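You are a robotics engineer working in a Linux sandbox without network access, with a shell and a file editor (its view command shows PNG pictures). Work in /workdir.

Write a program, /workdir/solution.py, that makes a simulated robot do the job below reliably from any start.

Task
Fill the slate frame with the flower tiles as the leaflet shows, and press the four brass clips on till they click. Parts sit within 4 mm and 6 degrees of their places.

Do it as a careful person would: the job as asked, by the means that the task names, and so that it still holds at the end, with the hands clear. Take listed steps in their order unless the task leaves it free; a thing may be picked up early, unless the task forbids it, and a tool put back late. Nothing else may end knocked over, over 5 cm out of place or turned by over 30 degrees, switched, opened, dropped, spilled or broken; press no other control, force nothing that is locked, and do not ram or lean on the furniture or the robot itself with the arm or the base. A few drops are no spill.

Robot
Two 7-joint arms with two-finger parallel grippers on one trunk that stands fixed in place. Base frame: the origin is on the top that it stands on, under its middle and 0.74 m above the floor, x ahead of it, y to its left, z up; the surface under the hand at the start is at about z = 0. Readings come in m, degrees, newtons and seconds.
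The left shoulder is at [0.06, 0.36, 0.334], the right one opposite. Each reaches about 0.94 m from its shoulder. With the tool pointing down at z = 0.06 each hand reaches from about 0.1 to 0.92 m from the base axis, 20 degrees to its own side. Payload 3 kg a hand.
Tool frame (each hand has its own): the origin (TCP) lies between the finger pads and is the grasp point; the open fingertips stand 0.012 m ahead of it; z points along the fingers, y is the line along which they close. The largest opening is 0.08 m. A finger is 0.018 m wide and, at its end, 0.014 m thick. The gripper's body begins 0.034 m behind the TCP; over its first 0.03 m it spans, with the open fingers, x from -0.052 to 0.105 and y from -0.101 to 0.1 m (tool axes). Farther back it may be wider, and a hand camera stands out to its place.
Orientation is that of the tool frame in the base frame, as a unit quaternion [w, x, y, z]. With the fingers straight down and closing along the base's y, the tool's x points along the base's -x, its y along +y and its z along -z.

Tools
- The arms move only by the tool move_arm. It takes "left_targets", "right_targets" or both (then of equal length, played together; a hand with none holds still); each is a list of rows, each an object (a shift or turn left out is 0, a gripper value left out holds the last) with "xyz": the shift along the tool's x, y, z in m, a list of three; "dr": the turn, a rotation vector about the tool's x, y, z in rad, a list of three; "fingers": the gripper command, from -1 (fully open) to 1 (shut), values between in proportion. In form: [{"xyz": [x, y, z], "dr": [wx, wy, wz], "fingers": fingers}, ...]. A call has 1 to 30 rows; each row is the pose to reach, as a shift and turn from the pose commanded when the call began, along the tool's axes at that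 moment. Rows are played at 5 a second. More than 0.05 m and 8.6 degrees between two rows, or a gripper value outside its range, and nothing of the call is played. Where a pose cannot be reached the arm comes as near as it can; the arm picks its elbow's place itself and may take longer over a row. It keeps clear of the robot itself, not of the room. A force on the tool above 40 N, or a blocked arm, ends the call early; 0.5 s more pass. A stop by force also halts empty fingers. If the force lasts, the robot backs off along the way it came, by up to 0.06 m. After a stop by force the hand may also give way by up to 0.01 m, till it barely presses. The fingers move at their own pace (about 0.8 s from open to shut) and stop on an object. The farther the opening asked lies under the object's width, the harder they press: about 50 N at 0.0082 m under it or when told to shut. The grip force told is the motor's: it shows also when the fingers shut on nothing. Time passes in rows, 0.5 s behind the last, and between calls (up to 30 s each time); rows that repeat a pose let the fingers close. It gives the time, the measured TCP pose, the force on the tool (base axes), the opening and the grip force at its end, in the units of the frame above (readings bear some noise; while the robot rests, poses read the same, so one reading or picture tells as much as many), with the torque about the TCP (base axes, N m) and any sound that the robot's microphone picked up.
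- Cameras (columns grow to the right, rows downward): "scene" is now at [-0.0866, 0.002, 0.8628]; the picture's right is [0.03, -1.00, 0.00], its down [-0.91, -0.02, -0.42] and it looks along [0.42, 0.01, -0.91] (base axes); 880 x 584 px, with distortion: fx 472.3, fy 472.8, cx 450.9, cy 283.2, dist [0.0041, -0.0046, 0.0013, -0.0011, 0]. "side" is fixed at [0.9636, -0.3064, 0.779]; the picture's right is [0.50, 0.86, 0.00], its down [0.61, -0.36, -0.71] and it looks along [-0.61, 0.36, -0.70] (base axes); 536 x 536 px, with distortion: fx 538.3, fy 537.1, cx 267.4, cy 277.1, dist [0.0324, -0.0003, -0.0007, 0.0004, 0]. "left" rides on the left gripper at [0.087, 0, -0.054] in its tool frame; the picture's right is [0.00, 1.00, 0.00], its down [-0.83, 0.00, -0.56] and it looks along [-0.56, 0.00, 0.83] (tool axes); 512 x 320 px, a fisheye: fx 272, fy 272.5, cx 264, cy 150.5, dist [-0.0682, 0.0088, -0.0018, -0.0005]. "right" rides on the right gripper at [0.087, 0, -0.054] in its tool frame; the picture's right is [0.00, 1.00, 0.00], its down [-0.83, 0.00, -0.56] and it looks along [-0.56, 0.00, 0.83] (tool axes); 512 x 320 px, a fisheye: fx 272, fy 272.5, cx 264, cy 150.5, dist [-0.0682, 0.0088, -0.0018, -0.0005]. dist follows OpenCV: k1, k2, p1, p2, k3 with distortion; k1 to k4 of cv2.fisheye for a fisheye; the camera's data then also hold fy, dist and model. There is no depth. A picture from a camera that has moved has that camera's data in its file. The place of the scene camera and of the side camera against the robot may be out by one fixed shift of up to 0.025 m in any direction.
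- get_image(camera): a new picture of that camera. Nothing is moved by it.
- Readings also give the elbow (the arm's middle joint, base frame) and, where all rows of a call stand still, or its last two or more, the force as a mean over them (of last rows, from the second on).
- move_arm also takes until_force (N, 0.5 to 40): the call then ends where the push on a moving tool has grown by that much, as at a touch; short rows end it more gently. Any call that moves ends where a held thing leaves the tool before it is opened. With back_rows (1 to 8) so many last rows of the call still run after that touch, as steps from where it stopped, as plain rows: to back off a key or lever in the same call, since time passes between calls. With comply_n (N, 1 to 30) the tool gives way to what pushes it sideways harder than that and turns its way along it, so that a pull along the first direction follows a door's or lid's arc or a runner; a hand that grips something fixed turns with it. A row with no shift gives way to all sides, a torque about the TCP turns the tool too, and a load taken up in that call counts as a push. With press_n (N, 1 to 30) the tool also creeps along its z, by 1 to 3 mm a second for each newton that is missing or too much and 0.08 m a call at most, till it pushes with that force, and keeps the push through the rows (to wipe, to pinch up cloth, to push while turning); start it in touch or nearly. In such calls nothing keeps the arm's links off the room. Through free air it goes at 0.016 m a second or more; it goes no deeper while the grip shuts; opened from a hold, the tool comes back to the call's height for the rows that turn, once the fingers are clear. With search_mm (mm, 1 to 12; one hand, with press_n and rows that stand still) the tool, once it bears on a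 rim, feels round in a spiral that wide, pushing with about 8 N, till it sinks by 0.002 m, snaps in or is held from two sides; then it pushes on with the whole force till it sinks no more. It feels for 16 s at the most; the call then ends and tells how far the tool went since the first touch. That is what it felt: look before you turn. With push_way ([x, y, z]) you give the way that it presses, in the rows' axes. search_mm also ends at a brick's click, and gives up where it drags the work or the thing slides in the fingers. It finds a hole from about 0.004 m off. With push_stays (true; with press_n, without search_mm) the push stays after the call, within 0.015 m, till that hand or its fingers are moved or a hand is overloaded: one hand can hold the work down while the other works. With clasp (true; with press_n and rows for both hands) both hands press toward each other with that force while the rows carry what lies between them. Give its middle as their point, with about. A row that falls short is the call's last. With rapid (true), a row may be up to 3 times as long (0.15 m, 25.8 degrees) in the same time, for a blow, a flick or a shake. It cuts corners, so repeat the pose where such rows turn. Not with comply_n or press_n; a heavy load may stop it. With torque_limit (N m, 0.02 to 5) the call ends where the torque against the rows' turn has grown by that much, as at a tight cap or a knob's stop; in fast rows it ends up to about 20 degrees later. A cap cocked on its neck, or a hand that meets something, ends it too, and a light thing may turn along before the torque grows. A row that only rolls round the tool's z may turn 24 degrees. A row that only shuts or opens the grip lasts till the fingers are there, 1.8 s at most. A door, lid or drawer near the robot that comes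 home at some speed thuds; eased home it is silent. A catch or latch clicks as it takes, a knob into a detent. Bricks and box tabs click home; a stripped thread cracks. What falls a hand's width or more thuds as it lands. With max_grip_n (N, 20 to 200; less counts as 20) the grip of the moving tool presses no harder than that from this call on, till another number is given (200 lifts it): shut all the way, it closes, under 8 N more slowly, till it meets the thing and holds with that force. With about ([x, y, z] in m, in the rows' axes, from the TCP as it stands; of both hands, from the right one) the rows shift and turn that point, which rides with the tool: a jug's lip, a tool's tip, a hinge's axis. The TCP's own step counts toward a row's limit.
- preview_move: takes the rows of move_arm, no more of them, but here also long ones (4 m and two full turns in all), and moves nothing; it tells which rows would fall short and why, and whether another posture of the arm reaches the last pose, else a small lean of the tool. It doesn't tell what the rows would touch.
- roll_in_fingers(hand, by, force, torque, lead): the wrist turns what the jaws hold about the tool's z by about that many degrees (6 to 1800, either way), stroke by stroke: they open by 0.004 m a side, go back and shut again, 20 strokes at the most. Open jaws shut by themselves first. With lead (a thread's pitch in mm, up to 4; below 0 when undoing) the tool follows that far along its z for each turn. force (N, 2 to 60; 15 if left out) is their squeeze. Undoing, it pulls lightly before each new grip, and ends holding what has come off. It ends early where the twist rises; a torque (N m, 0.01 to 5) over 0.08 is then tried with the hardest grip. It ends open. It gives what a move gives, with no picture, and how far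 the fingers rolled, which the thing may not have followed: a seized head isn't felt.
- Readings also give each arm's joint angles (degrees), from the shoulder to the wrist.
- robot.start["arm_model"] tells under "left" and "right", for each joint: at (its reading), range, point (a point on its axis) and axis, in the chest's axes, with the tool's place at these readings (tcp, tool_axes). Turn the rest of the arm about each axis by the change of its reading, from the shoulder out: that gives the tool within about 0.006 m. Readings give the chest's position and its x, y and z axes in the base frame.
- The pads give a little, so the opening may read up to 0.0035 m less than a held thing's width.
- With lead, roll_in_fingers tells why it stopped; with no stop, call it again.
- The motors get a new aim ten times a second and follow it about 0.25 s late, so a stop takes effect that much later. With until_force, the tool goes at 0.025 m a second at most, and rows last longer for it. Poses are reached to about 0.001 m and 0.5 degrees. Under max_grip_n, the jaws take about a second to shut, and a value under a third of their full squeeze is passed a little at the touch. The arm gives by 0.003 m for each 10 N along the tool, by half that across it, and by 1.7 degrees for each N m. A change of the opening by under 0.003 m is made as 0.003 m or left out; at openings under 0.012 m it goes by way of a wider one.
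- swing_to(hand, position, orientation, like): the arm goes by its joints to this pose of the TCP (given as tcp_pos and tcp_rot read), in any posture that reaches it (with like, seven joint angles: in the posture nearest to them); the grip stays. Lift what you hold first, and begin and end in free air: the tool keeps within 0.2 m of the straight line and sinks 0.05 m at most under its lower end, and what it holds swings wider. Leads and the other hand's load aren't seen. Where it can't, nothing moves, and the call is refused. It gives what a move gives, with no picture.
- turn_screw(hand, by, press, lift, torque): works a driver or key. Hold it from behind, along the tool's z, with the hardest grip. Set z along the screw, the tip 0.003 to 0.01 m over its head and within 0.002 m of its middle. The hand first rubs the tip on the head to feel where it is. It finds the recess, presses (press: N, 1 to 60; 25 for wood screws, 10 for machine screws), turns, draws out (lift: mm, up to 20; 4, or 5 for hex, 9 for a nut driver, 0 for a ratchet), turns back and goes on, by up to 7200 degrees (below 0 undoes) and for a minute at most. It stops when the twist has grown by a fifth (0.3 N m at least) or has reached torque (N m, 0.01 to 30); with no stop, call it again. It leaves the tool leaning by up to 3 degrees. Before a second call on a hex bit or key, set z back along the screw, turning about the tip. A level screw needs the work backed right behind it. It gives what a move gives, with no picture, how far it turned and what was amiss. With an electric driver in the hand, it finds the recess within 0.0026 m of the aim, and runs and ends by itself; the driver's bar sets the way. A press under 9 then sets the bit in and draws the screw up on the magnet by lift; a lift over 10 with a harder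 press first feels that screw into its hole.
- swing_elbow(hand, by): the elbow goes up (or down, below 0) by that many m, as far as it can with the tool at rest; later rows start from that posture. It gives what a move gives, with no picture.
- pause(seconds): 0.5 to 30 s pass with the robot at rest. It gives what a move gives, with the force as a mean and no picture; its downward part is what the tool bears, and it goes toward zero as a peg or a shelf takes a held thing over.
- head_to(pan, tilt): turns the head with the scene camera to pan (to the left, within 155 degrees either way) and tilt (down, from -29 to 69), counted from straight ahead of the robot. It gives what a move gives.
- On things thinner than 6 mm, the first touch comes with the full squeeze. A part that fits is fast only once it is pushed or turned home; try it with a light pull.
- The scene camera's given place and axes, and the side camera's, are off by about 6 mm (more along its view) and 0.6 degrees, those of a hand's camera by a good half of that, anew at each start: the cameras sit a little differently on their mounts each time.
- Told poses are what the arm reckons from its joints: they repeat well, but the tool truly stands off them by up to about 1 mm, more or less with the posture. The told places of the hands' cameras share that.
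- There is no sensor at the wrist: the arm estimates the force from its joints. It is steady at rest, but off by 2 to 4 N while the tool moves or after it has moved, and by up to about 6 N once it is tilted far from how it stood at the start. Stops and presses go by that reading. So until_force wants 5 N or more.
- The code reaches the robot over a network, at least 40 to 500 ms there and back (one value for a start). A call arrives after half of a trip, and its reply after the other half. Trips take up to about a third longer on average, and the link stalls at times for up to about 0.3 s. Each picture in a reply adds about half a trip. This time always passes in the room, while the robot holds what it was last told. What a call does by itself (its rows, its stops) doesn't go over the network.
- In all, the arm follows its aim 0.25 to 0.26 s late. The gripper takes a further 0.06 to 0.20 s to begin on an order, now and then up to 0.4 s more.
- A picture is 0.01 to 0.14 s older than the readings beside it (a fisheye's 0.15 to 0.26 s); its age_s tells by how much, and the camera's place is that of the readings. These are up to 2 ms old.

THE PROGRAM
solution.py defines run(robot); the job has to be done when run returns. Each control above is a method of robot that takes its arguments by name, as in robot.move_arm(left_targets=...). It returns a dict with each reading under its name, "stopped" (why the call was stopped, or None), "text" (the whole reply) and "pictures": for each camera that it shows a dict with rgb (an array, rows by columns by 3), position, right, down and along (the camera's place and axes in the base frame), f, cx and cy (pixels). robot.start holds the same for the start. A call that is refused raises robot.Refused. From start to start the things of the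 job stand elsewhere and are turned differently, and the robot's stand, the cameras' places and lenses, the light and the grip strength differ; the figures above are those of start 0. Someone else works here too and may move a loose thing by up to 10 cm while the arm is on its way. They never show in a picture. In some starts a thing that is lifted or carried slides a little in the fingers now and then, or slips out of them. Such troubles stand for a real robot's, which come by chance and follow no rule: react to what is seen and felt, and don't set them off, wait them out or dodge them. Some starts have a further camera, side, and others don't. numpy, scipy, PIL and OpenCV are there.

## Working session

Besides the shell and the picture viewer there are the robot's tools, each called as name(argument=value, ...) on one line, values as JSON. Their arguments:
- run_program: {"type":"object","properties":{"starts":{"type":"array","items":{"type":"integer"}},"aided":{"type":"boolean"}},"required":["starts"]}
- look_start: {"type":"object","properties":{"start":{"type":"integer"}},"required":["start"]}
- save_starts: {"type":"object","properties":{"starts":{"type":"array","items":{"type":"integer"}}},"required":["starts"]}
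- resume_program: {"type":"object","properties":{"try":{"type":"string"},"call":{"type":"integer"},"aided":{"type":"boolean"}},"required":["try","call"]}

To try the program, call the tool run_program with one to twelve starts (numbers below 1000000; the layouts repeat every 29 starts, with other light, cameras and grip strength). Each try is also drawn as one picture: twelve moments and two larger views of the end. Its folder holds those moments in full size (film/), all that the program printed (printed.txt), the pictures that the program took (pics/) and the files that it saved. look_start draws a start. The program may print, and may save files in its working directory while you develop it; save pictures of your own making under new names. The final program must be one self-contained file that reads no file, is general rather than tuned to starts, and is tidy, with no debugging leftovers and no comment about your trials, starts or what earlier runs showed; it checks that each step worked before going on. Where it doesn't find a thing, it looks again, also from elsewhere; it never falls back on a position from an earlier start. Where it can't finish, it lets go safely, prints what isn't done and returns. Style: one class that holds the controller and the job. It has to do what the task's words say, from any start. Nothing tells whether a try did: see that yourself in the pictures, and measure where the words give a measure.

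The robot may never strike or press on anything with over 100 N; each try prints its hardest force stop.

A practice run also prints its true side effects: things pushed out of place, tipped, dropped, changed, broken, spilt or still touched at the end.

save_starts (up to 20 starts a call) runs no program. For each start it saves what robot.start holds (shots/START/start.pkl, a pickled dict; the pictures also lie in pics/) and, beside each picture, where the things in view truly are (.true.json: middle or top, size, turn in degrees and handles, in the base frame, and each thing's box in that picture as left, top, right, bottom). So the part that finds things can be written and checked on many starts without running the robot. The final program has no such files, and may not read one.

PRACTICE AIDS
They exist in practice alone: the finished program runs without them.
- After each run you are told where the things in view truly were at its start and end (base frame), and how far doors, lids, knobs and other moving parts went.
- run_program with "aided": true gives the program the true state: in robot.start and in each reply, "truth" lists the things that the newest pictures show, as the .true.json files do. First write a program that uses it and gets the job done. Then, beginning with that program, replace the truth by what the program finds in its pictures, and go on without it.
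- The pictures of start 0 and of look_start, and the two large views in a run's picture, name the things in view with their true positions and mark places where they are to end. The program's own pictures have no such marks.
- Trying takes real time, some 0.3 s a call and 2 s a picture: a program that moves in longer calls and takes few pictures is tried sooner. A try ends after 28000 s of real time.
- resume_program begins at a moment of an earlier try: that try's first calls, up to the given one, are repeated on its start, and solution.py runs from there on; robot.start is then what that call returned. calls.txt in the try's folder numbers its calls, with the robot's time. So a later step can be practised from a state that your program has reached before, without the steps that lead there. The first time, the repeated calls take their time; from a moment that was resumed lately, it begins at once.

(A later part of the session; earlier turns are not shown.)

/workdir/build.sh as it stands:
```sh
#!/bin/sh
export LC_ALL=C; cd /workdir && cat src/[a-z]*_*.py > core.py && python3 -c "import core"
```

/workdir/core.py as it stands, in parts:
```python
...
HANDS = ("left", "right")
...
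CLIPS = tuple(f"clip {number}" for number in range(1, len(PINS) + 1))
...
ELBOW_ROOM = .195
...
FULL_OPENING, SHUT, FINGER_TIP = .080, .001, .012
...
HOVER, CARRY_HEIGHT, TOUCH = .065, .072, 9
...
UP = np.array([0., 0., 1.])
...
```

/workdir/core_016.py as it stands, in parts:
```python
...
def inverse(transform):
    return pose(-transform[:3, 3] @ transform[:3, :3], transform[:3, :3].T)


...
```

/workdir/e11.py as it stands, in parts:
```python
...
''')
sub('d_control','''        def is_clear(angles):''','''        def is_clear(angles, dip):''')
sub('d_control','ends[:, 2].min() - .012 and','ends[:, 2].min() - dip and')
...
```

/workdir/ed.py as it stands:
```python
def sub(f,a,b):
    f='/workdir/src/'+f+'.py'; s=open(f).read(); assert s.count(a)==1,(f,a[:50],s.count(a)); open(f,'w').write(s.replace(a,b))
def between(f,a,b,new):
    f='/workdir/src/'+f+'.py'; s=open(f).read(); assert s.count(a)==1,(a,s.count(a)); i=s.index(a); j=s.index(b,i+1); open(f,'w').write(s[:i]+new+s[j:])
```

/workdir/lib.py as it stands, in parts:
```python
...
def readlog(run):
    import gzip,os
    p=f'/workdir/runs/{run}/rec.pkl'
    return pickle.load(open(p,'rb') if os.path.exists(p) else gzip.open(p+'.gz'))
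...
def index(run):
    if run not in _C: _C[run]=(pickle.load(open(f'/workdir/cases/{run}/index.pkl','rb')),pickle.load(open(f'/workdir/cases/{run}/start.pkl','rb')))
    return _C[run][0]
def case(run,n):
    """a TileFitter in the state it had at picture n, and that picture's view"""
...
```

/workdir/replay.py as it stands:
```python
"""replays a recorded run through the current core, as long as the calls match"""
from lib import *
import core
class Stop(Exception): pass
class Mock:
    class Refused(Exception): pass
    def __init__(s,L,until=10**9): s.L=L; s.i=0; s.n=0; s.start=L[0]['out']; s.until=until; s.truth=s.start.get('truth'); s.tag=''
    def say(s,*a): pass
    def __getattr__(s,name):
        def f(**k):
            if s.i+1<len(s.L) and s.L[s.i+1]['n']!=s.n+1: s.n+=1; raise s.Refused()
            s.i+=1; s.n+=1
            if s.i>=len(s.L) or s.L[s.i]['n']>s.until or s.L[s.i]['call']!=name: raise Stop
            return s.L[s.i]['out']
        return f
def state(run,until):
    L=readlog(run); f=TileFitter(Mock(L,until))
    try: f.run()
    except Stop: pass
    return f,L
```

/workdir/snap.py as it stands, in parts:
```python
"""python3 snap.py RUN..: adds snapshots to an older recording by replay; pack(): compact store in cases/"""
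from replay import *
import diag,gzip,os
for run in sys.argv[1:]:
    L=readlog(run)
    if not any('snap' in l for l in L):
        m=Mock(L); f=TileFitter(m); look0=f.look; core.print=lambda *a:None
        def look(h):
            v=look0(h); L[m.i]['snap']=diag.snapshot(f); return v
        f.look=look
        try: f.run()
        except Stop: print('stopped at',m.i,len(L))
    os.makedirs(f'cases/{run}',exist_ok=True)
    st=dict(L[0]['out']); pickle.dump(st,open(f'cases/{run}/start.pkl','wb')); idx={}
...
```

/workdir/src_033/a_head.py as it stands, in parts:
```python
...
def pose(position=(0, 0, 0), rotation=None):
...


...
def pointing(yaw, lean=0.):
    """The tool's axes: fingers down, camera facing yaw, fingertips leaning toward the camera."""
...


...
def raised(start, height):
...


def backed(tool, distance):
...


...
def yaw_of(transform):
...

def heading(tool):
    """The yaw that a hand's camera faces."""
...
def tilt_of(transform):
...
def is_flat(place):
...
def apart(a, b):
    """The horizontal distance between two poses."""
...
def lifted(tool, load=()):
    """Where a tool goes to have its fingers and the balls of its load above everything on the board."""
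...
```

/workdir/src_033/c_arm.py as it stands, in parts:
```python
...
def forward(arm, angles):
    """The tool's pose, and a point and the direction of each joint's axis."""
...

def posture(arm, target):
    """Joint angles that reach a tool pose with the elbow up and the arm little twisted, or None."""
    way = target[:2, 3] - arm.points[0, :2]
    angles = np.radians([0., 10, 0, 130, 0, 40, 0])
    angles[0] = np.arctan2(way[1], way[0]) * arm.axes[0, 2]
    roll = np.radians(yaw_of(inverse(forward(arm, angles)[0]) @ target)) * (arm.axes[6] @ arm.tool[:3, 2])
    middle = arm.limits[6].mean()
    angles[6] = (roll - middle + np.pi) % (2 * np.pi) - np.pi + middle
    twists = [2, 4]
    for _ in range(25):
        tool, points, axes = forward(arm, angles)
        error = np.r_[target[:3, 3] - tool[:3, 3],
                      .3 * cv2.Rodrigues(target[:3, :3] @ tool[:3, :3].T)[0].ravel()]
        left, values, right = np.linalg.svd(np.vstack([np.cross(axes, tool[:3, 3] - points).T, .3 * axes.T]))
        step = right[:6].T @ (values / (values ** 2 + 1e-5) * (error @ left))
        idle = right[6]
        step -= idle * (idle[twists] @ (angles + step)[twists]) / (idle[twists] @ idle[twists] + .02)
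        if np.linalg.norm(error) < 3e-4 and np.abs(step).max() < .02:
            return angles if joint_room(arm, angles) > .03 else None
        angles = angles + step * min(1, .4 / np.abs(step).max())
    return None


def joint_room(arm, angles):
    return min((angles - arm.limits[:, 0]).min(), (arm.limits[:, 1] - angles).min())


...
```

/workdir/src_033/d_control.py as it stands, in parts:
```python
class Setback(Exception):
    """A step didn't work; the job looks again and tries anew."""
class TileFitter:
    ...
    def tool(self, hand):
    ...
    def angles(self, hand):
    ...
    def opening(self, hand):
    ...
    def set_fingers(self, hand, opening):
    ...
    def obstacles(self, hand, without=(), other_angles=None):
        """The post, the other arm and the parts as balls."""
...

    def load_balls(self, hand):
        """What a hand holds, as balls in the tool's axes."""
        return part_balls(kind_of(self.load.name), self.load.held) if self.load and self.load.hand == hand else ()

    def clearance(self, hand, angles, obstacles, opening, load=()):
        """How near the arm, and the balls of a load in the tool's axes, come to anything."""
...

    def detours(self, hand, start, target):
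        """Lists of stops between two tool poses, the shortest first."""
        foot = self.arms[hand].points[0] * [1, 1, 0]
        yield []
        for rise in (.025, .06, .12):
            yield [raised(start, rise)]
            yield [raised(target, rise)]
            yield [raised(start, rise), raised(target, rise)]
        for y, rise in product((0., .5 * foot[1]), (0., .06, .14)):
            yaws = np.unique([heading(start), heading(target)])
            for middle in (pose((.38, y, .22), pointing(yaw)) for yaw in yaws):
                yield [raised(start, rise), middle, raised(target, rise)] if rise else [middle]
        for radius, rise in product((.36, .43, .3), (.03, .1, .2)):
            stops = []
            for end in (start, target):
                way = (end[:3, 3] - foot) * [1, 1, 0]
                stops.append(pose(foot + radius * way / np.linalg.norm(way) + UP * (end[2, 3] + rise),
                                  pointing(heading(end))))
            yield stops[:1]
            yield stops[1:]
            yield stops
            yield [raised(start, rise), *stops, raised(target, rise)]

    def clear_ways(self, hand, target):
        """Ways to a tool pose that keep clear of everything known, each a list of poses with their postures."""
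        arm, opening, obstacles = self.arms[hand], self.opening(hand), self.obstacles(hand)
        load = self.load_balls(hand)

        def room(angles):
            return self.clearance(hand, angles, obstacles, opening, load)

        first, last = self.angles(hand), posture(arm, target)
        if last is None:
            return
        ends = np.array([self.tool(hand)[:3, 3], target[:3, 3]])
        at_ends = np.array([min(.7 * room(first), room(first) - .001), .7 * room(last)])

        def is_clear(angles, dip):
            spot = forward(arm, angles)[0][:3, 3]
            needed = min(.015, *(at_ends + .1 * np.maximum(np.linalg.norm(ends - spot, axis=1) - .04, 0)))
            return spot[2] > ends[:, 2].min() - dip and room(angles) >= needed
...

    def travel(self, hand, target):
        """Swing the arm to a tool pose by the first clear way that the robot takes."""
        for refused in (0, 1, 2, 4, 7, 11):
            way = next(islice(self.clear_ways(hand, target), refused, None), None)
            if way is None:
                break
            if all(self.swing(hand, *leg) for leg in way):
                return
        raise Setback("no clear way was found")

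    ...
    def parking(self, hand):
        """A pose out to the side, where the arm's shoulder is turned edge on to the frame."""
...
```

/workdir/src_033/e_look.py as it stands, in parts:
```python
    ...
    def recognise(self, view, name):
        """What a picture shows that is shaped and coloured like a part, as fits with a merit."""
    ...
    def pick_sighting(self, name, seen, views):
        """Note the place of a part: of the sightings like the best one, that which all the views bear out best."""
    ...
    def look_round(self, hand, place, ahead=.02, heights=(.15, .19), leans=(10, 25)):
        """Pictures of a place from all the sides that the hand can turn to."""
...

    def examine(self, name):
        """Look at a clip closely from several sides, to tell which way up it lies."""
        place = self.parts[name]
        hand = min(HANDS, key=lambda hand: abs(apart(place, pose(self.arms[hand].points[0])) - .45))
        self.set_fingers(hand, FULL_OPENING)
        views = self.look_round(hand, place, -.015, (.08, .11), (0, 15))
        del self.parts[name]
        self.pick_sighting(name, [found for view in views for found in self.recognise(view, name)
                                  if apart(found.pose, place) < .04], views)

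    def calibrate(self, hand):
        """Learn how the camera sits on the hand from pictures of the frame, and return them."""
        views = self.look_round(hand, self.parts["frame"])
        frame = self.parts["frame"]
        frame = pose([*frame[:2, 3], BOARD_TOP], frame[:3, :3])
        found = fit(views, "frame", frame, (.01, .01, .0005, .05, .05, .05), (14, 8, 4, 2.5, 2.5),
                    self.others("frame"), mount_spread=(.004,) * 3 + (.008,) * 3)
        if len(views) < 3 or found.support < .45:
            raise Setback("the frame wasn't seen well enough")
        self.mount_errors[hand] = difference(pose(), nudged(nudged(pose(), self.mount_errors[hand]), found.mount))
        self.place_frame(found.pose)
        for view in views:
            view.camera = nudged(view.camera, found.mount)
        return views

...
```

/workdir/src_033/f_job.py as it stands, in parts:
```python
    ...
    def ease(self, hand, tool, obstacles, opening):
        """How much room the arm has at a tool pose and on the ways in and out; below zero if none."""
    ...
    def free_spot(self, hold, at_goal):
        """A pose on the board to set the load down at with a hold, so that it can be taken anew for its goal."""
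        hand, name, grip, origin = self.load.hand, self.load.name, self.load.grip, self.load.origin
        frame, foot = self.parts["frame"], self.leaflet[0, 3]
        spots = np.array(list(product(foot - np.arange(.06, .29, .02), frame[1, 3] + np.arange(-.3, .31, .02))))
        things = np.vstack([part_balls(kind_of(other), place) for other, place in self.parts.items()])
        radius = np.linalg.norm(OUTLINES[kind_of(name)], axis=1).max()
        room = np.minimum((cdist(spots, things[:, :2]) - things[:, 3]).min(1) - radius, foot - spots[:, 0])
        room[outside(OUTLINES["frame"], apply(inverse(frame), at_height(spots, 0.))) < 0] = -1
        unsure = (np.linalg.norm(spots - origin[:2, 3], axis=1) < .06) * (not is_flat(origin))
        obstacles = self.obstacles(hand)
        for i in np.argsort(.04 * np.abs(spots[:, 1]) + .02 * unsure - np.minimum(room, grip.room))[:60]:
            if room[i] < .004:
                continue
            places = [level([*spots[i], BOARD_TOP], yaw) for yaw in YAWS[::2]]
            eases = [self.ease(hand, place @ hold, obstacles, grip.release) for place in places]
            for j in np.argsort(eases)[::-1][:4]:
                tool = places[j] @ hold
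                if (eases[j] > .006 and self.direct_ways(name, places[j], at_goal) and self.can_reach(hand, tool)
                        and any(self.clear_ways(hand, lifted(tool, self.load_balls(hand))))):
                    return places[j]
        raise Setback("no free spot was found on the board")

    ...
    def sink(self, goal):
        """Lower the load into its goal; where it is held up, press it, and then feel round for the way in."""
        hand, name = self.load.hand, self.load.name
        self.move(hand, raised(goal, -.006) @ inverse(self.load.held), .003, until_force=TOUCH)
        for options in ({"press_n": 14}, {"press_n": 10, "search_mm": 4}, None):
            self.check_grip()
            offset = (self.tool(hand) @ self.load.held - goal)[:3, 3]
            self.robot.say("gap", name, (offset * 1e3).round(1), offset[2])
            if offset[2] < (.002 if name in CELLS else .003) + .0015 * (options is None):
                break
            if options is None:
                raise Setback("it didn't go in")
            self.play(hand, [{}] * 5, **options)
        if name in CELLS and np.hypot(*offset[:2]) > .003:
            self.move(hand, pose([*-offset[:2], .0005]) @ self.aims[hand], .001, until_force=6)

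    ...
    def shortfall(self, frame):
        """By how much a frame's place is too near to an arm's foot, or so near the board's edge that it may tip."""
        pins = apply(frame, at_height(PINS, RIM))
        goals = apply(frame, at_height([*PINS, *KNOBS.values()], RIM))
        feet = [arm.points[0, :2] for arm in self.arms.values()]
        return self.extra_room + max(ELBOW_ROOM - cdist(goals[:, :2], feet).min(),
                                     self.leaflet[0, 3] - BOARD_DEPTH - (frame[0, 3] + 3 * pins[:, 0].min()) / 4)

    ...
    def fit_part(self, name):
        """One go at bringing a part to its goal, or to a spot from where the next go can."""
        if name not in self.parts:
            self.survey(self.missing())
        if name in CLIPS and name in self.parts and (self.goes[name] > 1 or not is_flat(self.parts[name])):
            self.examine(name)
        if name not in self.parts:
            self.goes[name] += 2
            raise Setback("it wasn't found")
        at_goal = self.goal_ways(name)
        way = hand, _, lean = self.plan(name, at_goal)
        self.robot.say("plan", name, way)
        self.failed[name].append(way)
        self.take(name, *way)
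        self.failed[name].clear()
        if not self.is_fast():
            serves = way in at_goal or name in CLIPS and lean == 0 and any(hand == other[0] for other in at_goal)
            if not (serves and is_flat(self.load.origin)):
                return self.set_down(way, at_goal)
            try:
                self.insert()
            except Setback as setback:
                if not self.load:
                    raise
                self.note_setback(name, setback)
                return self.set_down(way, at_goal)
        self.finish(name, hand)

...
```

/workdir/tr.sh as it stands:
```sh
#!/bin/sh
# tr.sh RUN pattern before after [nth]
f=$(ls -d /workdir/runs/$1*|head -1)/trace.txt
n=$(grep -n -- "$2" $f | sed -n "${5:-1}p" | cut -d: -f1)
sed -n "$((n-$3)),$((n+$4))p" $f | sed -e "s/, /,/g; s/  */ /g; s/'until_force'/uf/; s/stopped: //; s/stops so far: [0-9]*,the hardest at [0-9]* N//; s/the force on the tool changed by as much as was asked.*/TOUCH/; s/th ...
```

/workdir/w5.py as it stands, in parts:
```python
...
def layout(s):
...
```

run_program(starts=[44,47,58,55], aided=true)

```text
start 44: the program ran to its end; ended at 3797 s after 1887 calls; force stops 0; side effects: none; picture: runs/033_start44/film.png
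truly, at the start (base frame, m): slate frame middle [0.32, -0.12, 0.028], turned -90.0 degrees; green flower tile middle [0.255, -0.516, 0.028], turned 34.0 degrees; yellow flower tile middle [0.483, -0.007, 0.026], turned 146.0 degrees; blue flower tile middle [0.467, -0.329, 0.028], turned 127.0 degrees; pink flower tile middle [0.198, 0.207, 0.023], turned 16.0 degrees; red flower tile middle [0.318, -0.352, 0.026], turned 167.0 degrees; teal flower tile middle [0.409, 0.235, 0.028], turned 105.0 degrees; orange flower tile middle [0.264, 0.079, 0.026], turned -50.0 degrees; purple flower tile middle [0.449, -0.442, 0.028], turned 17.0 degrees; brass clip middle [0.473, 0.101, 0.02], turned -144.0 degrees; brass clip middle [0.455, -0.135, 0.02], turned 173.0 degrees; brass clip middle [0.508, -0.172, 0.02], turned 139.0 degrees; brass clip middle [0.523, -0.223, 0.02], turned 180.0 degrees; tile panel leaflet middle [0.652, -0.12, 0.133], turned -90.0 degrees; panel ware board middle [0.375, -0.12, 0.006], turned -90.0 degrees; rubber stamp middle [0.848, -0.31, 0.179], turned -90.0 degrees
truly, at the end (base frame, m): slate frame middle [0.32, -0.12, 0.028], turned -90.0 degrees; green flower tile middle [0.296, -0.041, 0.044], turned -90.0 degrees; yellow flower tile middle [0.296, -0.095, 0.042], turned -90.0 degrees; blue flower tile middle [0.295, -0.149, 0.044], turned -90.0 degrees; pink flower tile middle [0.295, -0.201, 0.042], turned -90.0 degrees; red flower tile middle [0.344, -0.041, 0.042], turned -90.0 degrees; teal flower tile middle [0.344, -0.094, 0.044], turned -90.0 degrees; orange flower tile middle [0.344, -0.149, 0.042], turned -90.0 degrees; purple flower tile middle [0.347, -0.201, 0.044], turned -90.0 degrees; brass clip middle [0.256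, -0.064, 0.045], turned -142.0 degrees; brass clip middle [0.384, -0.064, 0.045], turned 88.0 degrees; brass clip middle [0.547, -0.163, 0.016], turned -25.0 degrees; brass clip middle [0.548, -0.205, 0.016], turned 54.0 degrees
green: it has tipped in the fingers
clip 1: it slipped out of the fingers
clip 1: no hand has room to take it
clip 1: no hand has room to take it
clip 1: no hand has room to take it
clip 1: no hand has room to take it
clip 1: no hand has room to take it
clip 1: no hand has room to take it
clip 2: it slipped out of the fingers
clip 2: it slipped out of the fingers
clip 2: no hand has room to take it
clip 2: no hand has room to take it
clip 2: no hand has room to take it
clip 2: no hand has room to take it
clip 2: no hand has room to take it
clip 4: it isn't where it was
clip 4: it wasn't found
clip 4: it wasn't found
clip 1: it lies otherwise than was thought
clip 1: it lies otherwise than was thought
clip 1: no hand has room to take it
clip 1: it lies otherwise than was thought
clip 1: the fingers didn't get to it
clip 2: no hand has room to take it
clip 2: no hand has room to take it
clip 2: no hand has room to take it
clip 2: no hand has room to take it
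clip 2: no hand has room to take it
clip 2: no free spot was found on the board
clip 2: no hand has room to take it
clip 4: no hand has room to take it
clip 4: no hand has room to take it
clip 4: no hand has room to take it
clip 4: no hand has room to take it
clip 4: no hand has room to take it
clip 4: no hand has room to take it
clip 4: no hand has room to take it
Not done: clip 2, clip 4

start 47: the program ran to its end; ended at 1321 s after 486 calls; force stops 1, the hardest at 40 N; side effects: none; picture: runs/033_start47/film.png
truly, at the start (base frame, m): slate frame middle [0.32, -0.12, 0.028], turned -90.0 degrees; green flower tile middle [0.241, -0.447, 0.028], turned -108.0 degrees; yellow flower tile middle [0.435, 0.081, 0.026], turned -123.0 degrees; blue flower tile middle [0.498, -0.321, 0.028], turned 129.0 degrees; pink flower tile middle [0.247, 0.191, 0.026], turned -154.0 degrees; red flower tile middle [0.188, -0.325, 0.022], turned -68.0 degrees; teal flower tile middle [0.386, 0.229, 0.028], turned -155.0 degrees; orange flower tile middle [0.178, 0.074, 0.02], turned -122.0 degrees; purple flower tile middle [0.458, -0.434, 0.028], turned 121.0 degrees; brass clip middle [0.473, -0.24, 0.02], turned -103.0 degrees; brass clip middle [0.395, -0.34, 0.02], turned -54.0 degrees; brass clip middle [0.501, -0.124, 0.02], turned -23.0 degrees; brass clip middle [0.438, -0.174, 0.02], turned 35.0 degrees; tile panel leaflet middle [0.652, -0.12, 0.133], turned -90.0 degrees; rubber stamp middle [0.848, -0.31, 0.179], turned -90.0 degrees; panel ware board middle [0.375, -0.12, 0.006], turned -90.0 degrees
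truly, at the end (base frame, m): slate frame middle [0.32, -0.12, 0.028], turned -90.0 degrees; green flower tile middle [0.297, -0.04, 0.044], turned -90.0 degrees; yellow flower tile middle [0.297, -0.094, 0.042], turned -90.0 degrees; blue flower tile middle [0.295, -0.148, 0.044], turned -90.0 degrees; pink flower tile middle [0.296, -0.201, 0.042], turned -90.0 degrees; red flower tile middle [0.344, -0.039, 0.042], turned -90.0 degrees; teal flower tile middle [0.344, -0.093, 0.044], turned -90.0 degrees; orange flower tile middle [0.344, -0.149, 0.042], turned -90.0 degrees; purple flower tile middle [0.347, -0.201, 0.044], turned -90.0 degrees; brass clip middle [0.473, -0.24, 0.02], turned -103.0 degrees; brass clip middle [0.395, -0.34, 0.02], turned -54.0 degrees; brass clip middle [0.345, 0.15, 0.02], turned -168.0 degrees; brass clip middle [0.438, -0.174, 0.02], turned 35.0 degrees; panel ware board middle [0.375, -0.12, 0.006], turned -90.0 degrees; tile panel leaflet middle [0.652, -0.12, 0.133], turned -90.0 degrees
clip 1: it slipped out of the fingers
clip 1: no clear way was found
inspection: the frame can't be looked at
inspection: the frame can't be looked at
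inspection: the frame can't be looked at
inspection: the frame can't be looked at
inspection: the frame can't be looked at
inspection: the frame can't be looked at
inspection: the frame can't be looked at
inspection: the frame can't be looked at
inspection: the frame can't be looked at
inspection: the frame can't be looked at
inspection: the frame can't be looked at
inspection: the frame can't be looked at
clip 1: no clear way was found
clip 1: no clear way was found
clip 1: no clear way was found
clip 2: no clear way was found
clip 2: it wasn't found
clip 2: no clear way was found
clip 2: no clear way was found
clip 2: no clear way was found
clip 3: no clear way was found
clip 3: it wasn't found
clip 3: no clear way was found
clip 3: no clear way was found
clip 3: no clear way was found
clip 4: no clear way was found
clip 4: it wasn't found
clip 4: no clear way was found
clip 4: no clear way was found
clip 4: no clear way was found
clip 1: no clear way was found
clip 1: no clear way was found
clip 1: no clear way was found
clip 1: no clear way was found
clip 1: no clear way was found
clip 1: no clear way was found
clip 1: no clear way was found
clip 2: no clear way was found
clip 2: no clear way was found
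clip 2: no clear way was found
clip 2: no clear way was found
clip 2: no clear way was found
clip 2: no clear way was found
clip 2: no clear way was found
clip 3: no clear way was found
clip 3: no clear way was found
clip 3: no clear way was found
clip 3: no clear way was found
clip 3: no clear way was found
clip 3: no clear way was found
clip 3: no clear way was found
clip 4: no clear way was found
clip 4: no clear way was found
clip 4: no clear way was found
clip 4: no clear way was found
clip 4: no clear way was found
clip 4: no clear way was found
clip 4: no clear way was found
right arm: no clear way was found
right arm: no clear way was found
Not done: clip 1, clip 2, clip 3, clip 4

start 58: the program ran to its end; ended at 1632 s after 934 calls; force stops 0; side effects: none; picture: runs/033_start58/film.png
truly, at the start (base frame, m): slate frame middle [0.32, -0.07, 0.028], turned -90.0 degrees; green flower tile middle [0.246, -0.388, 0.028], turned 119.0 degrees; yellow flower tile middle [0.369, 0.125, 0.026], turned -125.0 degrees; blue flower tile middle [0.324, -0.281, 0.028], turned 29.0 degrees; pink flower tile middle [0.245, 0.289, 0.026], turned 37.0 degrees; red flower tile middle [0.169, -0.217, 0.019], turned -114.0 degrees; teal flower tile middle [0.385, 0.343, 0.028], turned -144.0 degrees; orange flower tile middle [0.177, -0.075, 0.021], turned 137.0 degrees; purple flower tile middle [0.499, -0.325, 0.028], turned 143.0 degrees; brass clip middle [0.441, -0.108, 0.02], turned -125.0 degrees; brass clip middle [0.51, -0.005, 0.02], turned -92.0 degrees; brass clip middle [0.501, -0.223, 0.02], turned 124.0 degrees; brass clip middle [0.503, -0.105, 0.02], turned -64.0 degrees; rubber stamp middle [0.848, -0.26, 0.179], turned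 -90.0 degrees; tile panel leaflet middle [0.652, -0.07, 0.133], turned -90.0 degrees; delivery note middle [0.883, -0.48, 0.14], its own corners [[0.809, -0.585, 0.14], [0.957, -0.585, 0.14], [0.957, -0.375, 0.14], [0.809, -0.375, 0.14]], 100% lying open
truly, at the end (base frame, m): slate frame middle [0.32, -0.07, 0.028], turned -90.0 degrees; green flower tile middle [0.297, 0.011, 0.044], turned -90.0 degrees; yellow flower tile middle [0.296, -0.043, 0.042], turned -90.0 degrees; blue flower tile middle [0.297, -0.099, 0.044], turned -90.0 degrees; pink flower tile middle [0.296, -0.15, 0.042], turned -90.0 degrees; red flower tile middle [0.344, 0.01, 0.042], turned -90.0 degrees; teal flower tile middle [0.344, -0.043, 0.044], turned -90.0 degrees; orange flower tile middle [0.344, -0.098, 0.042], turned -90.0 degrees; purple flower tile middle [0.347, -0.151, 0.044], turned -90.0 degrees; brass clip middle [0.384, -0.126, 0.045], turned 48.0 degrees; brass clip middle [0.256, -0.014, 0.045], turned -121.0 degrees; brass clip middle [0.256, -0.126, 0.045], turned -160.0 degrees; brass clip middle [0.262, -0.383, 0.023], turned 88.0 degrees
teal: it slipped out of the fingers
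clip 1: it slipped out of the fingers
clip 1: it slipped out of the fingers
clip 1: it slipped out of the fingers
clip 4: it lies otherwise than was thought
clip 1: it slipped out of the fingers
clip 1: it wasn't found
clip 1: it wasn't found
Not done: clip 1

start 55: the program ran to its end; ended at 1611 s after 818 calls; force stops 0; side effects: none; picture: runs/033_start55/film.png
truly, at the start (base frame, m): slate frame middle [0.32, -0.07, 0.028], turned -90.0 degrees; green flower tile middle [0.221, -0.411, 0.028], turned -53.0 degrees; yellow flower tile middle [0.404, 0.13, 0.026], turned 144.0 degrees; blue flower tile middle [0.363, -0.274, 0.028], turned 0.0 degrees; pink flower tile middle [0.261, 0.187, 0.026], turned 49.0 degrees; red flower tile middle [0.261, -0.278, 0.026], turned -110.0 degrees; teal flower tile middle [0.393, 0.297, 0.028], turned -127.0 degrees; orange flower tile middle [0.171, 0.088, 0.014], turned -66.0 degrees; purple flower tile middle [0.445, -0.373, 0.028], turned -141.0 degrees; brass clip middle [0.474, -0.155, 0.02], turned 126.0 degrees; brass clip middle [0.501, -0.016, 0.02], turned -2.0 degrees; brass clip middle [0.476, -0.095, 0.02], turned 94.0 degrees; brass clip middle [0.489, -0.244, 0.02], turned 159.0 degrees; tile panel leaflet middle [0.652, -0.07, 0.133], turned -90.0 degrees; panel ware board middle [0.375, -0.07, 0.006], turned -90.0 degrees; ink pad middle [0.888, -0.17, 0.147], turned 0.0 degrees
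truly, at the end (base frame, m): slate frame middle [0.32, -0.07, 0.028], turned -90.0 degrees; green flower tile middle [0.297, 0.009, 0.044], turned -90.0 degrees; yellow flower tile middle [0.296, -0.044, 0.042], turned -90.0 degrees; blue flower tile middle [0.295, -0.099, 0.044], turned -90.0 degrees; pink flower tile middle [0.295, -0.151, 0.042], turned -90.0 degrees; red flower tile middle [0.344, 0.008, 0.042], turned -90.0 degrees; teal flower tile middle [0.344, -0.044, 0.044], turned -90.0 degrees; orange flower tile middle [0.345, -0.1, 0.042], turned -90.0 degrees; purple flower tile middle [0.348, -0.152, 0.044], turned -90.0 degrees; brass clip middle [0.256, -0.014, 0.045], turned 32.0 degrees; brass clip middle [0.384, -0.014, 0.045], turned 178.0 degrees; brass clip middle [0.384, -0.126, 0.045], turned 158.0 degrees; brass clip middle [0.256, -0.126, 0.045], turned -9.0 degrees
clip 2: it slipped out of the fingers
clip 2: it slipped out of the fingers
clip 2: it slipped out of the fingers
All tiles and clips are fitted.
```

```bash
cd /workdir && OMP_NUM_THREADS=1 python3 snap.py 033_start44 033_start47 033_start55 033_start58 && W=250 ./tr.sh 033_start47 "no clear way" 26 5
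```

```text
033_start44 521
033_start47 112
033_start55 193
033_start58 227
pic 437
438 841.3 swing r [0.2836,0.1742,0.0917] F [0.8,0.9,1.0] w 0.0796 0.0 
pic 439
# plan 0.1s clip 1
plan clip 1 ('right',0,-12)
441 846.0 move_ r [0.2836,0.1742,0.0917] F [0.8,0.9,1.1] w 0.0415 0.1 
442 849.0 swing r [0.2945,0.1507,0.0939] F [0.3,1.6,1.5] w 0.0415 0.0 
pic 443
# find_again 0.2s clip 1 lastsup 0.33 ERR [-7.5 4.4 9.2] dyaw 0.0 tilt 115/117
444 852.1 move_ r [0.2869,0.155,0.0595] F [0.3,0.2,-0.3] w 0.0415 0.0 {uf: 12} 
pic 445
# find_again 0.0s clip 1 lastsup 0.92 ERR [-6.5 3.7 10.3] dyaw 0.0 tilt 114/117
446 854.9 move_ r [0.2817,0.158,0.0296] F [-0.2,0.4,0.9] w 0.0415 0.2 {uf: 12} 
447 856.7 move_ r [0.2819,0.1579,0.0297] F [-0.3,0.5,1.0] w 0.0282 48.1 
pic 448
# take 0.3s clip 1 sup 0.93 held [-4.23 0.11 5.23] head -0.1 tilt 102.4 ERR [-6.8 4.3 10.5] dyaw 0.0 tilt 114/116
449 859.8 move_ r [0.2834,0.1561,0.0959] F [1.1,0.3,0.2] w 0.0282 47.6 
# free_spot 1.4s 
451 868.3 swing r [0.3526,0.1367,0.1212] F [0.9,0.5,0.8] w 0.0282 48.2 
452 871.0 swing r [0.3528,0.1367,0.0962] F [0.6,-0.3,0.1] w 0.0282 48.5 
453 873.7 move_ r [0.3418,0.156,0.0575] F [0.3,0.1,0.6] w 0.0282 47.9 {uf: 9} 
454 876.4 move_ r [0.342,0.1559,0.0293] F [0.4,-0.6,0.5] w 0.0282 47.5 {uf: 9}  | stopped in row 8 (right hand): TOUCH
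455 878.0 move_ r [0.342,0.1559,0.0293] F [0.3,-0.5,-0.2] w 0.0402 0.1 
456 880.3 move_ r [0.3651,0.1144,0.0726] F [1.4,0.3,0.8] w 0.0402 0.1 
457 882.3 move_ r [0.3653,0.1142,0.0723] F [1.5,0.2,0.8] w 0.0 35.6 
458 884.6 move_ l [-0.2038,0.674,0.2599] F [-0.3,-0.9,-0.6] w 0.08 0.1 
PRINT clip 1: no clear way was found
459 886.5 move_ r [0.3765,0.0951,0.0931] F [1.0,0.0,1.0] w 0.0 35.3 
460 888.1 move_ r [0.3877,0.0755,0.1127] F [0.1,0.8,-0.7] w 0.0 35.9 
461 890.3 move_ r [0.3879,0.0757,0.1126] F [0.0,0.8,-0.1] w 0.0797 0.1 
PRINT inspection: the frame can't be looked at
462 918.3 move_ r [0.3879,0.0757,0.1126] F [0.0,0.8,0.0] w 0.0797 0.3 
```

```bash
cd /workdir && grep -E "DROP|PRINT|^plan clip|# take.*clip|#   clip [1]" runs/033_start58/trace.txt | cut -c1-150 | tail -32
```

```text
plan clip 1 ('right', 0, -12)
# take 0.3s clip 1 sup 1.00 held [-1.94 -0.15  2.07] head -0.2 tilt 167.5 ERR [ 0.6  0.6 14.9] dyaw 0.0 tilt 180/180
plan clip 1 ('left', 0, -12)
# take 0.3s clip 1 sup 0.94 held [-5.52  0.59  5.36] head -0.3 tilt 102.8 ERR [ 5.3 -7.2  9.8] dyaw 0.0 tilt 115/116
plan clip 1 ('right', 135, 0)
# take 0.3s clip 1 sup 1.00 held [ 1.24 -0.07 16.9 ] head 135.1 tilt 0.1 ERR [ 0.8 -0.1 -0. ] dyaw 0.0 tilt 0/0
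DROP clip 1 [290.1 207.4 130.1]
PRINT clip 1: it slipped out of the fingers
#   clip 1 [ 504. -105.   12.] ERR [0.7 0.2 0. ] dyaw 0.0 tilt 0/0
plan clip 1 ('left', 0, 0)
# take 1.0s clip 1 sup 0.96 held [-0.05  0.55 16.8 ] head -0.1 tilt 0.0 ERR [ 0.5  1.3 -1. ] dyaw 0.0 tilt 0/0
DROP clip 1 [ 503.2 -104.5  129.9]
PRINT clip 1: it slipped out of the fingers
#   clip 1 [ 493. -122.   19.] ERR [ 2.5 -0.4  6.7] dyaw 0.0 tilt 0/180
plan clip 1 ('left', 0, -12)
# take 1.0s clip 1 sup 0.97 held [-1.46  0.52  2.13] head 0.0 tilt 167.2 ERR [ 0.9 -0.5 14.6] dyaw 0.0 tilt 179/180
plan clip 2 ('right', 180, 0)
# take 0.5s clip 2 sup 1.00 held [-0.28 -0.14 16.5 ] head -180.0 tilt 0.2 ERR [-0.   0.2 -0. ] dyaw 0.0 tilt 0/0
plan clip 3 ('right', 135, 0)
# take 0.3s clip 3 sup 1.00 held [-0.19 -0.09 16.9 ] head 134.8 tilt 0.3 ERR [ 0.4 -0.1 -0. ] dyaw 0.0 tilt 0/0
plan clip 4 ('left', 0, 0)
PRINT clip 4: it lies otherwise than was thought
plan clip 4 ('left', 195, 0)
# take 0.8s clip 4 sup 1.00 held [-0.61  0.48 16.3 ] head -164.9 tilt 0.3 ERR [ 0.9 -0.8 -0. ] dyaw 0.0 tilt 0/0
plan clip 1 ('left', 60, 0)
# take 0.8s clip 1 sup 0.00 held [-1.7  -3.12  4.14] head -37.6 tilt 116.3 ERR [-0.6  5.1  7.2] dyaw 0.0 tilt 116/91
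PRINT clip 1: it slipped out of the fingers
#   clip 1 [ 256. -388.   26.] ERR [-6.2 -5.4 10.7] dyaw 0.0 tilt 118/117
PRINT clip 1: it wasn't found
#   clip 1 [ 256. -388.   27.] ERR [-5.8 -5.2 11.6] dyaw 0.0 tilt 118/117
PRINT clip 1: it wasn't found
PRINT Not done: clip 1
```

```bash
cd /workdir && W=200 ./tr.sh 033_start58 "plan clip 1 ('left', 60" 0 18; grep -n "passed its limit" runs/033_start47/trace.txt | cut -c1-150; W=200 ./tr.sh 033_start47 "passed its limit" 6 3; cat > g1.py <<'EOF'
from lib import *
L=readlog('033_start47'); n=max(index('033_start47')); f,v=case('033_start47',n); f.readings.update(L[-1]['st']); h='right'; f.load=None
print({k:(p[:3,3]*1e3).round() for k,p in f.parts.items() if 'clip' in k}, f.leaflet[0,3])
print(np.degrees(f.angles(h)), f.tool(h)[:3,3], heading(f.tool(h)), tilt_of(f.tool(h)))
print(np.degrees(posture(f.arms[h],f.tool(h))), np.degrees(posture(f.arms[h],f.parking(h))))
O=f.obstacles(h); print('room',f.clearance(h,f.angles(h),O,f.opening(h)), f.clearance(h,posture(f.arms[h],f.parking(h)),O,f.opening(h)))
print(len(list(f.clear_ways(h,f.parking(h)))))
for l in L[449:461]: print(l['n'],l['call'],l['args'].get('hand'),l['st']['right_joint angles'])
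arm=f.arms[h]; first=f.angles(h)
for k,stops in enumerate(f.detours(h,f.tool(h),f.parking(h))):
    P=[first]+[posture(arm,s) for s in stops]+[posture(arm,f.parking(h))]
    if any(p is None for p in P): continue
    out=[]
    for a,b in zip(P,P[1:]):
        W=np.linspace(a,b,25); out.append('(%.0f z%.0f)'%(1e3*min(f.clearance(h,q,O,.03) for q in W),1e3*min(forward(arm,q)[0][2,3] for q in W)))
    if k<30: print(k,*out,end='; ')
EOF
python3 g1.py
```

```text
plan clip 1 ('left',60,0)
849 1480.8 move_ l [-0.204,0.6739,0.26] F [4.5,0.4,-0.5] w 0.0422 0.0 
850 1484.7 swing l [0.3976,0.6523,0.2432] F [2.4,-0.3,-0.5] w 0.0422 0.0 
851 1486.8 swing l [0.523,0.3296,0.2322] F [2.8,0.2,-0.3] w 0.0422 0.0 
852 1488.8 swing l [0.3789,-0.0002,0.2202] F [2.7,1.1,1.1] w 0.0422 0.2 
853 1491.5 swing l [0.2979,-0.3474,0.0954] F [2.8,1.5,-0.4] w 0.0422 0.1 
pic 854
# find_again 0.2s clip 1 lastsup 0.29 ERR [0.7 8.2 7.6] dyaw 0.0 tilt 115/117
855 1494.0 move_ l [0.2962,-0.3462,0.0585] F [2.8,0.0,-0.3] w 0.0422 0.1 {uf: 12} 
pic 856
# find_again 0.0s clip 1 lastsup 0.76 ERR [ 1.5 7.2 11.2] dyaw 0.0 tilt 116/117
857 1496.1 move_ l [0.2969,-0.3471,0.0305] F [3.8,-1.1,0.1] w 0.0422 0.0 {uf: 12} 
858 1497.7 move_ l [0.2969,-0.3471,0.0303] F [3.2,-0.6,-0.2] w 0.0157 40.8 
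pic 859
# take 0.8s clip 1 sup 0.00 held [-1.7 -3.12 4.14] head -37.6 tilt 116.3 ERR [-0.6 5.1 7.2] dyaw 0.0 tilt 116/91
860 1500.3 move_ l [0.2971,-0.3475,0.096] F [2.2,0.5,-2.4] w 0.0 28.3 stopped in row 9 (left hand): the held thing left the tool; the commanded pose is now the measured one
PRINT clip 1: it slipped out of the fingers
861 1501.5 move_ r [-0.2033,-0.6738,0.2605] F [-0.5,-0.3,0.4] w 0.0797 0.1 
862 1504.3 swing l [0.3799,0.0004,0.22] F [2.1,-1.4,-0.9] w 0.0 28.4 
457:338 648.5 move_ r [0.2954, -0.1484, 0.0516] F [0.2, 0.5, -0.6] w 0.0229 47.3 {'until_force': 9} stops so far: 1, the hardest at 40 N | stopped in 
# watch_load 0.0s blue sup 1.00 held [-0.03 1.75 23.98] head -120.1 tilt 0.2 ERR [ 0. 0.3 -0.3] dyaw 0.6 tilt 0/0
# follow_frame 0.0s sup 1.00 doubt [0.15 0.14 0.11] at [ 320.46 -120.15] -90.19 ERR [ 0.5 -0.1 0.6] dyaw -0.2 tilt 0/0
335 644.8 move_ r [0.2963,-0.1486,0.0648] F [0.4,0.8,0.8] w 0.0229 48.1 {uf: 9} 
pic 336
# follow_frame 0.0s sup 0.99 doubt [0.16 0.15 0.13] at [ 320.04 -120.15] -90.18 ERR [ 0. -0.1 0.6] dyaw -0.2 tilt 0/0
337 646.4 move_ r [0.295,-0.1485,0.0647] F [-0.1,0.4,0.2] w 0.0229 47.9 {uf: 9} 
338 648.5 move_ r [0.2954,-0.1484,0.0516] F [0.2,0.5,-0.6] w 0.0229 47.3 {uf: 9}  | stopped in row 7 (right hand): LIMIT
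gap blue [ 0. 0.2 -0.4] -0.0004454380495948207
339 650.2 move_ r [0.2954,-0.1484,0.0516] F [-0.5,0.6,0.2] w 0.0359 0.0 
340 652.5 move_ r [0.295,-0.1483,0.1167] F [0.1,0.3,1.3] w 0.0359 0.1 
{'clip 2': array([ 439., -174.,   12.]), 'clip 4': array([ 395., -341.,   12.]), 'clip 3': array([ 474., -241.,   12.])} 0.559386640366441
[-24.2  52.8  65.1 134.7   6.3  17.7  82.9] [0.39 0.08 0.11] -60.06542580783016 131.76648294404188
[ 18.87  24.48  25.37 128.84  68.19  40.2   42.81] [-130.    -18.15    0.    149.72   -0.01   48.44   -0.  ]
room 0.06324573180547031 0.22937826044685078
0
449 move_arm None [51.9, 24.9, 12.8, 124.6, 12.7, 31.2, -99.0]
450 preview_move None [51.9, 24.9, 12.8, 124.6, 12.7, 31.2, -99.0]
451 swing_to right [21.5, 27.1, 31.6, 125.7, 69.1, 33.8, 47.6]
452 swing_to right [-12.3, 56.3, 61.8, 130.9, 5.0, 11.1, 87.7]
453 move_arm None [-6.0, 61.1, 57.5, 127.3, 4.8, 7.6, 86.1]
454 move_arm None [-4.1, 64.5, 55.1, 125.4, 4.3, 6.4, 84.1]
455 move_arm None [-4.2, 64.5, 55.0, 125.4, 4.3, 6.4, 84.1]
456 move_arm None [-14.1, 58.0, 59.7, 131.1, 5.2, 11.5, 83.6]
457 move_arm None [-14.2, 58.1, 59.7, 131.1, 5.2, 11.5, 83.6]
458 move_arm None [-14.2, 58.1, 59.7, 131.1, 5.2, 11.5, 83.6]
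459 move_arm None [-19.1, 55.3, 62.4, 133.2, 5.7, 14.4, 83.3]
460 move_arm None [-24.3, 52.8, 65.2, 134.8, 6.3, 17.7, 82.9]
0 (-39 z54); 1 (10 z50) (-20 z138); 2 (-40 z59) (222 z260); 3 (10 z50) (-19 z138) (222 z260); 4 (7 z50) (-8 z173); 5 (-42 z64) (214 z260); 6 (7 z50) (-5 z173) (214 z260); 7 (6 z51) (11 z233); 8 (-47 z72) (207 z260); 9 (6 z51) (21 z233) (207 z260); 10 (-7 z45) (42 z220); 11 (-3 z45) (39 z220); 12 (7 z50) (88 z173) (45 z220) (214 z260); 13 (7 z50) (110 z173) (43 z220) (214 z260); 14 (6 z52) (141 z219) (47 z220) (205 z260); 15 (6 z52) (141 z219) (45 z220) (205 z260); 16 (-14 z49) (114 z220); 17 (-13 z49) (118 z220); 18 (7 z50) (95 z173) (116 z220) (214 z260); 19 (7 z50) (110 z173) (121 z220) (214 z260); 20 (6 z52) (141 z220) (116 z220) (205 z260); 21 (6 z52) (141 z220) (122 z220) (205 z260); 22 (-14 z30) (69 z143); 23 (-28 z62) (196 z260); 24 (-14 z30) (69 z143) (196 z260); 25 (10 z50) (56 z132) (69 z143) (196 z290) (221 z260); 26 (-14 z48) (118 z213); 27 (-34 z71) (187 z260); 28 (-14 z48) (136 z213) (187 z260); 29 (6 z51) (125 z210) (136 z213) (187 z360) (209 z260); 
```

```bash
cd /workdir && cat > e12.py <<'EOF'
from ed import *
between('c_arm','def posture(arm, target):','def joint_room',
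'''def plain_posture(arm, target):
    """Joint angles with the arm bent in the upright plane through a tool pose, and the tool rolled like it."""
    way = target[:2, 3] - arm.points[0, :2]
    angles = np.radians([0., 10, 0, 130, 0, 40, 0])
    angles[0] = np.arctan2(way[1], way[0]) * arm.axes[0, 2]
    roll = np.radians(yaw_of(inverse(forward(arm, angles)[0]) @ target)) * (arm.axes[6] @ arm.tool[:3, 2])
    middle = arm.limits[6].mean()
    angles[6] = (roll - middle + np.pi) % (2 * np.pi) - np.pi + middle
    return angles


def posture(arm, target, near=None):
    """Joint angles that reach a tool pose, or None: near some given ones, or else with the arm little twisted."""
    angles, twists = (plain_posture(arm, target), [2, 4]) if near is None else (near, [])
    for _ in range(25):
        tool, points, axes = forward(arm, angles)
        error = np.r_[target[:3, 3] - tool[:3, 3],
                      .3 * cv2.Rodrigues(target[:3, :3] @ tool[:3, :3].T)[0].ravel()]
        left, values, right = np.linalg.svd(np.vstack([np.cross(axes, tool[:3, 3] - points).T, .3 * axes.T]))
        step = right[:6].T @ (values / (values ** 2 + 1e-5) * (error @ left))
        idle = right[6]
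        step -= idle * (idle[twists] @ (angles + step)[twists]) / (idle[twists] @ idle[twists] + .02)
        if np.linalg.norm(error) < 3e-4 and np.abs(step).max() < .02:
            return angles if joint_room(arm, angles) > .03 else None
        angles = angles + step * min(1, .4 / np.abs(step).max())
    return None


''')
between('d_control','    def detours(','    def travel(',
'''    def detours(self, hand, start, target):
        """Ways between two tool poses, the shortest first: the rise at the start, the stops, the descent at the end."""
        foot = self.arms[hand].points[0] * [1, 1, 0]
        yield 0, [], 0
        for rise in (.025, .06, .12):
            yield from ((rise, [], 0), (0, [], rise), (rise, [], rise))
        for y, rise in product((0., .5 * foot[1]), (0., .06, .14)):
            for yaw in np.unique([heading(start), heading(target)]):
                yield rise, [pose((.38, y, .22), pointing(yaw))], rise
        for radius, rise in product((.36, .43, .3), (.03, .1, .2)):
            stops = []
            for end in (start, target):
                way = (end[:3, 3] - foot) * [1, 1, 0]
                stops.append(pose(foot + radius * way / np.linalg.norm(way) + UP * (end[2, 3] + rise),
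                                  pointing(heading(end))))
            yield from ((0, stops[:1], 0), (0, stops[1:], 0), (0, stops, 0),
                        (rise, stops, 0), (0, stops, rise), (rise, stops, rise))

    def clear_ways(self, hand, target):
        """Ways to a tool pose that keep clear of everything known, each a list of poses with their postures."""
        arm, opening, obstacles = self.arms[hand], self.opening(hand), self.obstacles(hand)
        start, load = self.tool(hand), self.load_balls(hand)

        def room(angles):
            return self.clearance(hand, angles, obstacles, opening, load)

        def is_clear(angles):
            spot = forward(arm, angles)[0][:3, 3]
            needed = min(.015, *(at_ends + .1 * np.maximum(np.linalg.norm(ends - spot, axis=1) - .04, 0)))
            return spot[2] > ends[:, 2].min() - .012 and room(angles) >= needed

        first, last = self.angles(hand), posture(arm, target)
        if last is None:
            return
        ends = np.array([start[:3, 3], target[:3, 3]])
        at_ends = np.array([min(.7 * room(first), room(first) - .001), .7 * room(last)])
        for keep, (rise, stops, descent) in product((True, False), self.detours(hand, start, target)):
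            stops = ([(raised(start, rise), first)] * (rise > 0) + [(stop, None) for stop in stops]
                     + [(raised(target, descent), last)] * (descent > 0))
            legs = [(stop, posture(arm, stop, near if keep else None)) for stop, near in stops] + [(target, last)]
            postures = [first] + [angles for _, angles in legs]
            if any(angles is None for angles in postures):
                continue
            way = [angles for a, b in zip(postures, postures[1:])
                   for angles in np.linspace(a, b, int(np.abs(b - a)[:4].max() / .04 + np.abs(b - a).max() / .2) + 3)]
            if all(map(is_clear, way)):
                yield legs

''')
between('e_look','    def examine(','    def calibrate(',
'''    def examine(self, name):
        """Look at a clip closely from several sides, to tell which way up it lies."""
        place, views = self.parts[name], []
        for hand in sorted(HANDS, key=lambda hand: abs(apart(place, pose(self.arms[hand].points[0])) - .5)):
            if len(views) < 3:
                self.set_fingers(hand, FULL_OPENING)
                views += self.look_round(hand, place, -.015, (.08, .11), (0, 15))
        self.pick_sighting(name, [found for view in views for found in self.recognise(view, name)
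                                  if apart(found.pose, place) < .04], views)

''')
sub('f_job','''        room = np.minimum((cdist(spots, things[:, :2]) - things[:, 3]).min(1) - radius, foot - spots[:, 0])
''','''        room = np.min([(cdist(spots, things[:, :2]) - things[:, 3]).min(1) - radius, foot - spots[:, 0],
                       self.from_feet(spots) - ELBOW_ROOM - .025], 0)
''')
sub('f_job','''        feet = [arm.points[0, :2] for arm in self.arms.values()]
        return self.extra_room + max(ELBOW_ROOM - cdist(goals[:, :2], feet).min(),''','''        return self.extra_room + max(ELBOW_ROOM - self.from_feet(goals).min(),''')
sub('d_control','''    def load_balls(self, hand):''','''    def from_feet(self, points):
        """How far points are from the foot of the nearer arm."""
        return cdist(points[:, :2], [arm.points[0, :2] for arm in self.arms.values()]).min(1)

    def load_balls(self, hand):''')
sub('f_job','''inverse(self.load.held), .003, until_force=TOUCH)''','''inverse(self.load.held), .002, until_force=TOUCH)''')
sub('f_job','''        if name in CLIPS and name in self.parts and (self.goes[name] > 1 or not is_flat(self.parts[name])):
            self.examine(name)
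        if name not in self.parts:
            self.goes[name] += 2
            raise Setback("it wasn't found")
''','''        if name not in self.parts:
            self.goes[name] += 2
            raise Setback("it wasn't found")
        if name in CLIPS and (self.goes[name] > 1 or not is_flat(self.parts[name])):
            self.examine(name)
''')
EOF
python3 e12.py && ./build.sh && cat > g5.py <<'EOF'
"""can the arm get to and away from random work poses?"""
from w5 import *
import sys
from multiprocessing import Pool
def setq(f,h,q):
    T=forward(f.arms[h],q)[0]; x,y,z,w=Rotation.from_matrix(T[:3,:3]).as_quat(); f.readings.update({h+'_joint angles':np.degrees(q),h+'_tcp_pos':T[:3,3],h+'_tcp_rot':[w,x,y,z],h+'_grip_width':.044})
def job(s):
    f=layout(s); rng=np.random.default_rng(s); out=[]
    for h in HANDS: setq(f,h,posture(f.arms[h],f.parking(h)))
    while len(out)<25:
        h=HANDS[rng.integers(2)]; a=f.arms[h]; T=pose((rng.uniform(.15,.53),rng.uniform(-.5,.4),.036),pointing(rng.uniform(0,360),rng.choice([0,0,12,-12,24,-24,36,44,48,52,60])))
        if f.ease(h,T,f.obstacles(h),.044)<.004: continue
        setq(f,h,posture(a,f.parking(h))); t=time.process_time(); H=backed(T,HOVER)
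        go=next(f.clear_ways(h,H),None); q=posture(a,H)
        for stop in (T,H,backed(H,.03),lifted(backed(H,.03))): q=q if q is None else posture(a,stop,q)
        if q is not None:
            setq(f,h,q); back=next(f.clear_ways(h,f.parking(h)),None); out.append((go is not None,back is not None,time.process_time()-t,len(go or []),s,h,T[:2,3].round(2),round(heading(T)),round(180-tilt_of(T)),np.degrees(q).round()))
        setq(f,h,posture(a,f.parking(h)))
    return out
if __name__=='__main__':
    R=sum(Pool(2).map(job,range(29)),[]); print(len(R),'no way in',sum(not r[0] for r in R),'trapped',sum(r[0] and not r[1] for r in R),'t %.2f'%np.mean([r[2] for r in R]),np.bincount([r[3] for r in R]))
    for r in [r for r in R if r[0] and not r[1]][:10]+[r for r in R if not r[0]][:6]: print(*r[:2],*r[4:])
EOF
export OMP_NUM_THREADS=1; python3 g1.py | sed -n 5p;  time python3 g5.py
```

```text
10
725 no way in 0 trapped 1 t 0.40 [  0 350 333  38   4]
True False 18 right [ 0.48 -0.2 ] -135 24 [ -76.   15.   76.  163.  -45.   -4. -182.]Traceback (most recent call last):
  File "/workdir/g1.py", line 11, in <module>
    P=[first]+[posture(arm,s) for s in stops]+[posture(arm,f.parking(h))]
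               ~~~~~~~^^^^^^^
  File "/workdir/core.py", line 643, in posture
    angles, twists = (plain_posture(arm, target), [2, 4]) if near is None else (near, [])
                      ~~~~~~~~~~~~~^^^^^^^^^^^^^
  File "/workdir/core.py", line 632, in plain_posture
    way = target[:2, 3] - arm.points[0, :2]
          ~~~~~~^^^^^^^
TypeError: 'int' object is not subscriptable

real	2m54.511s
user	5m11.198s
sys	0m0.114s
```

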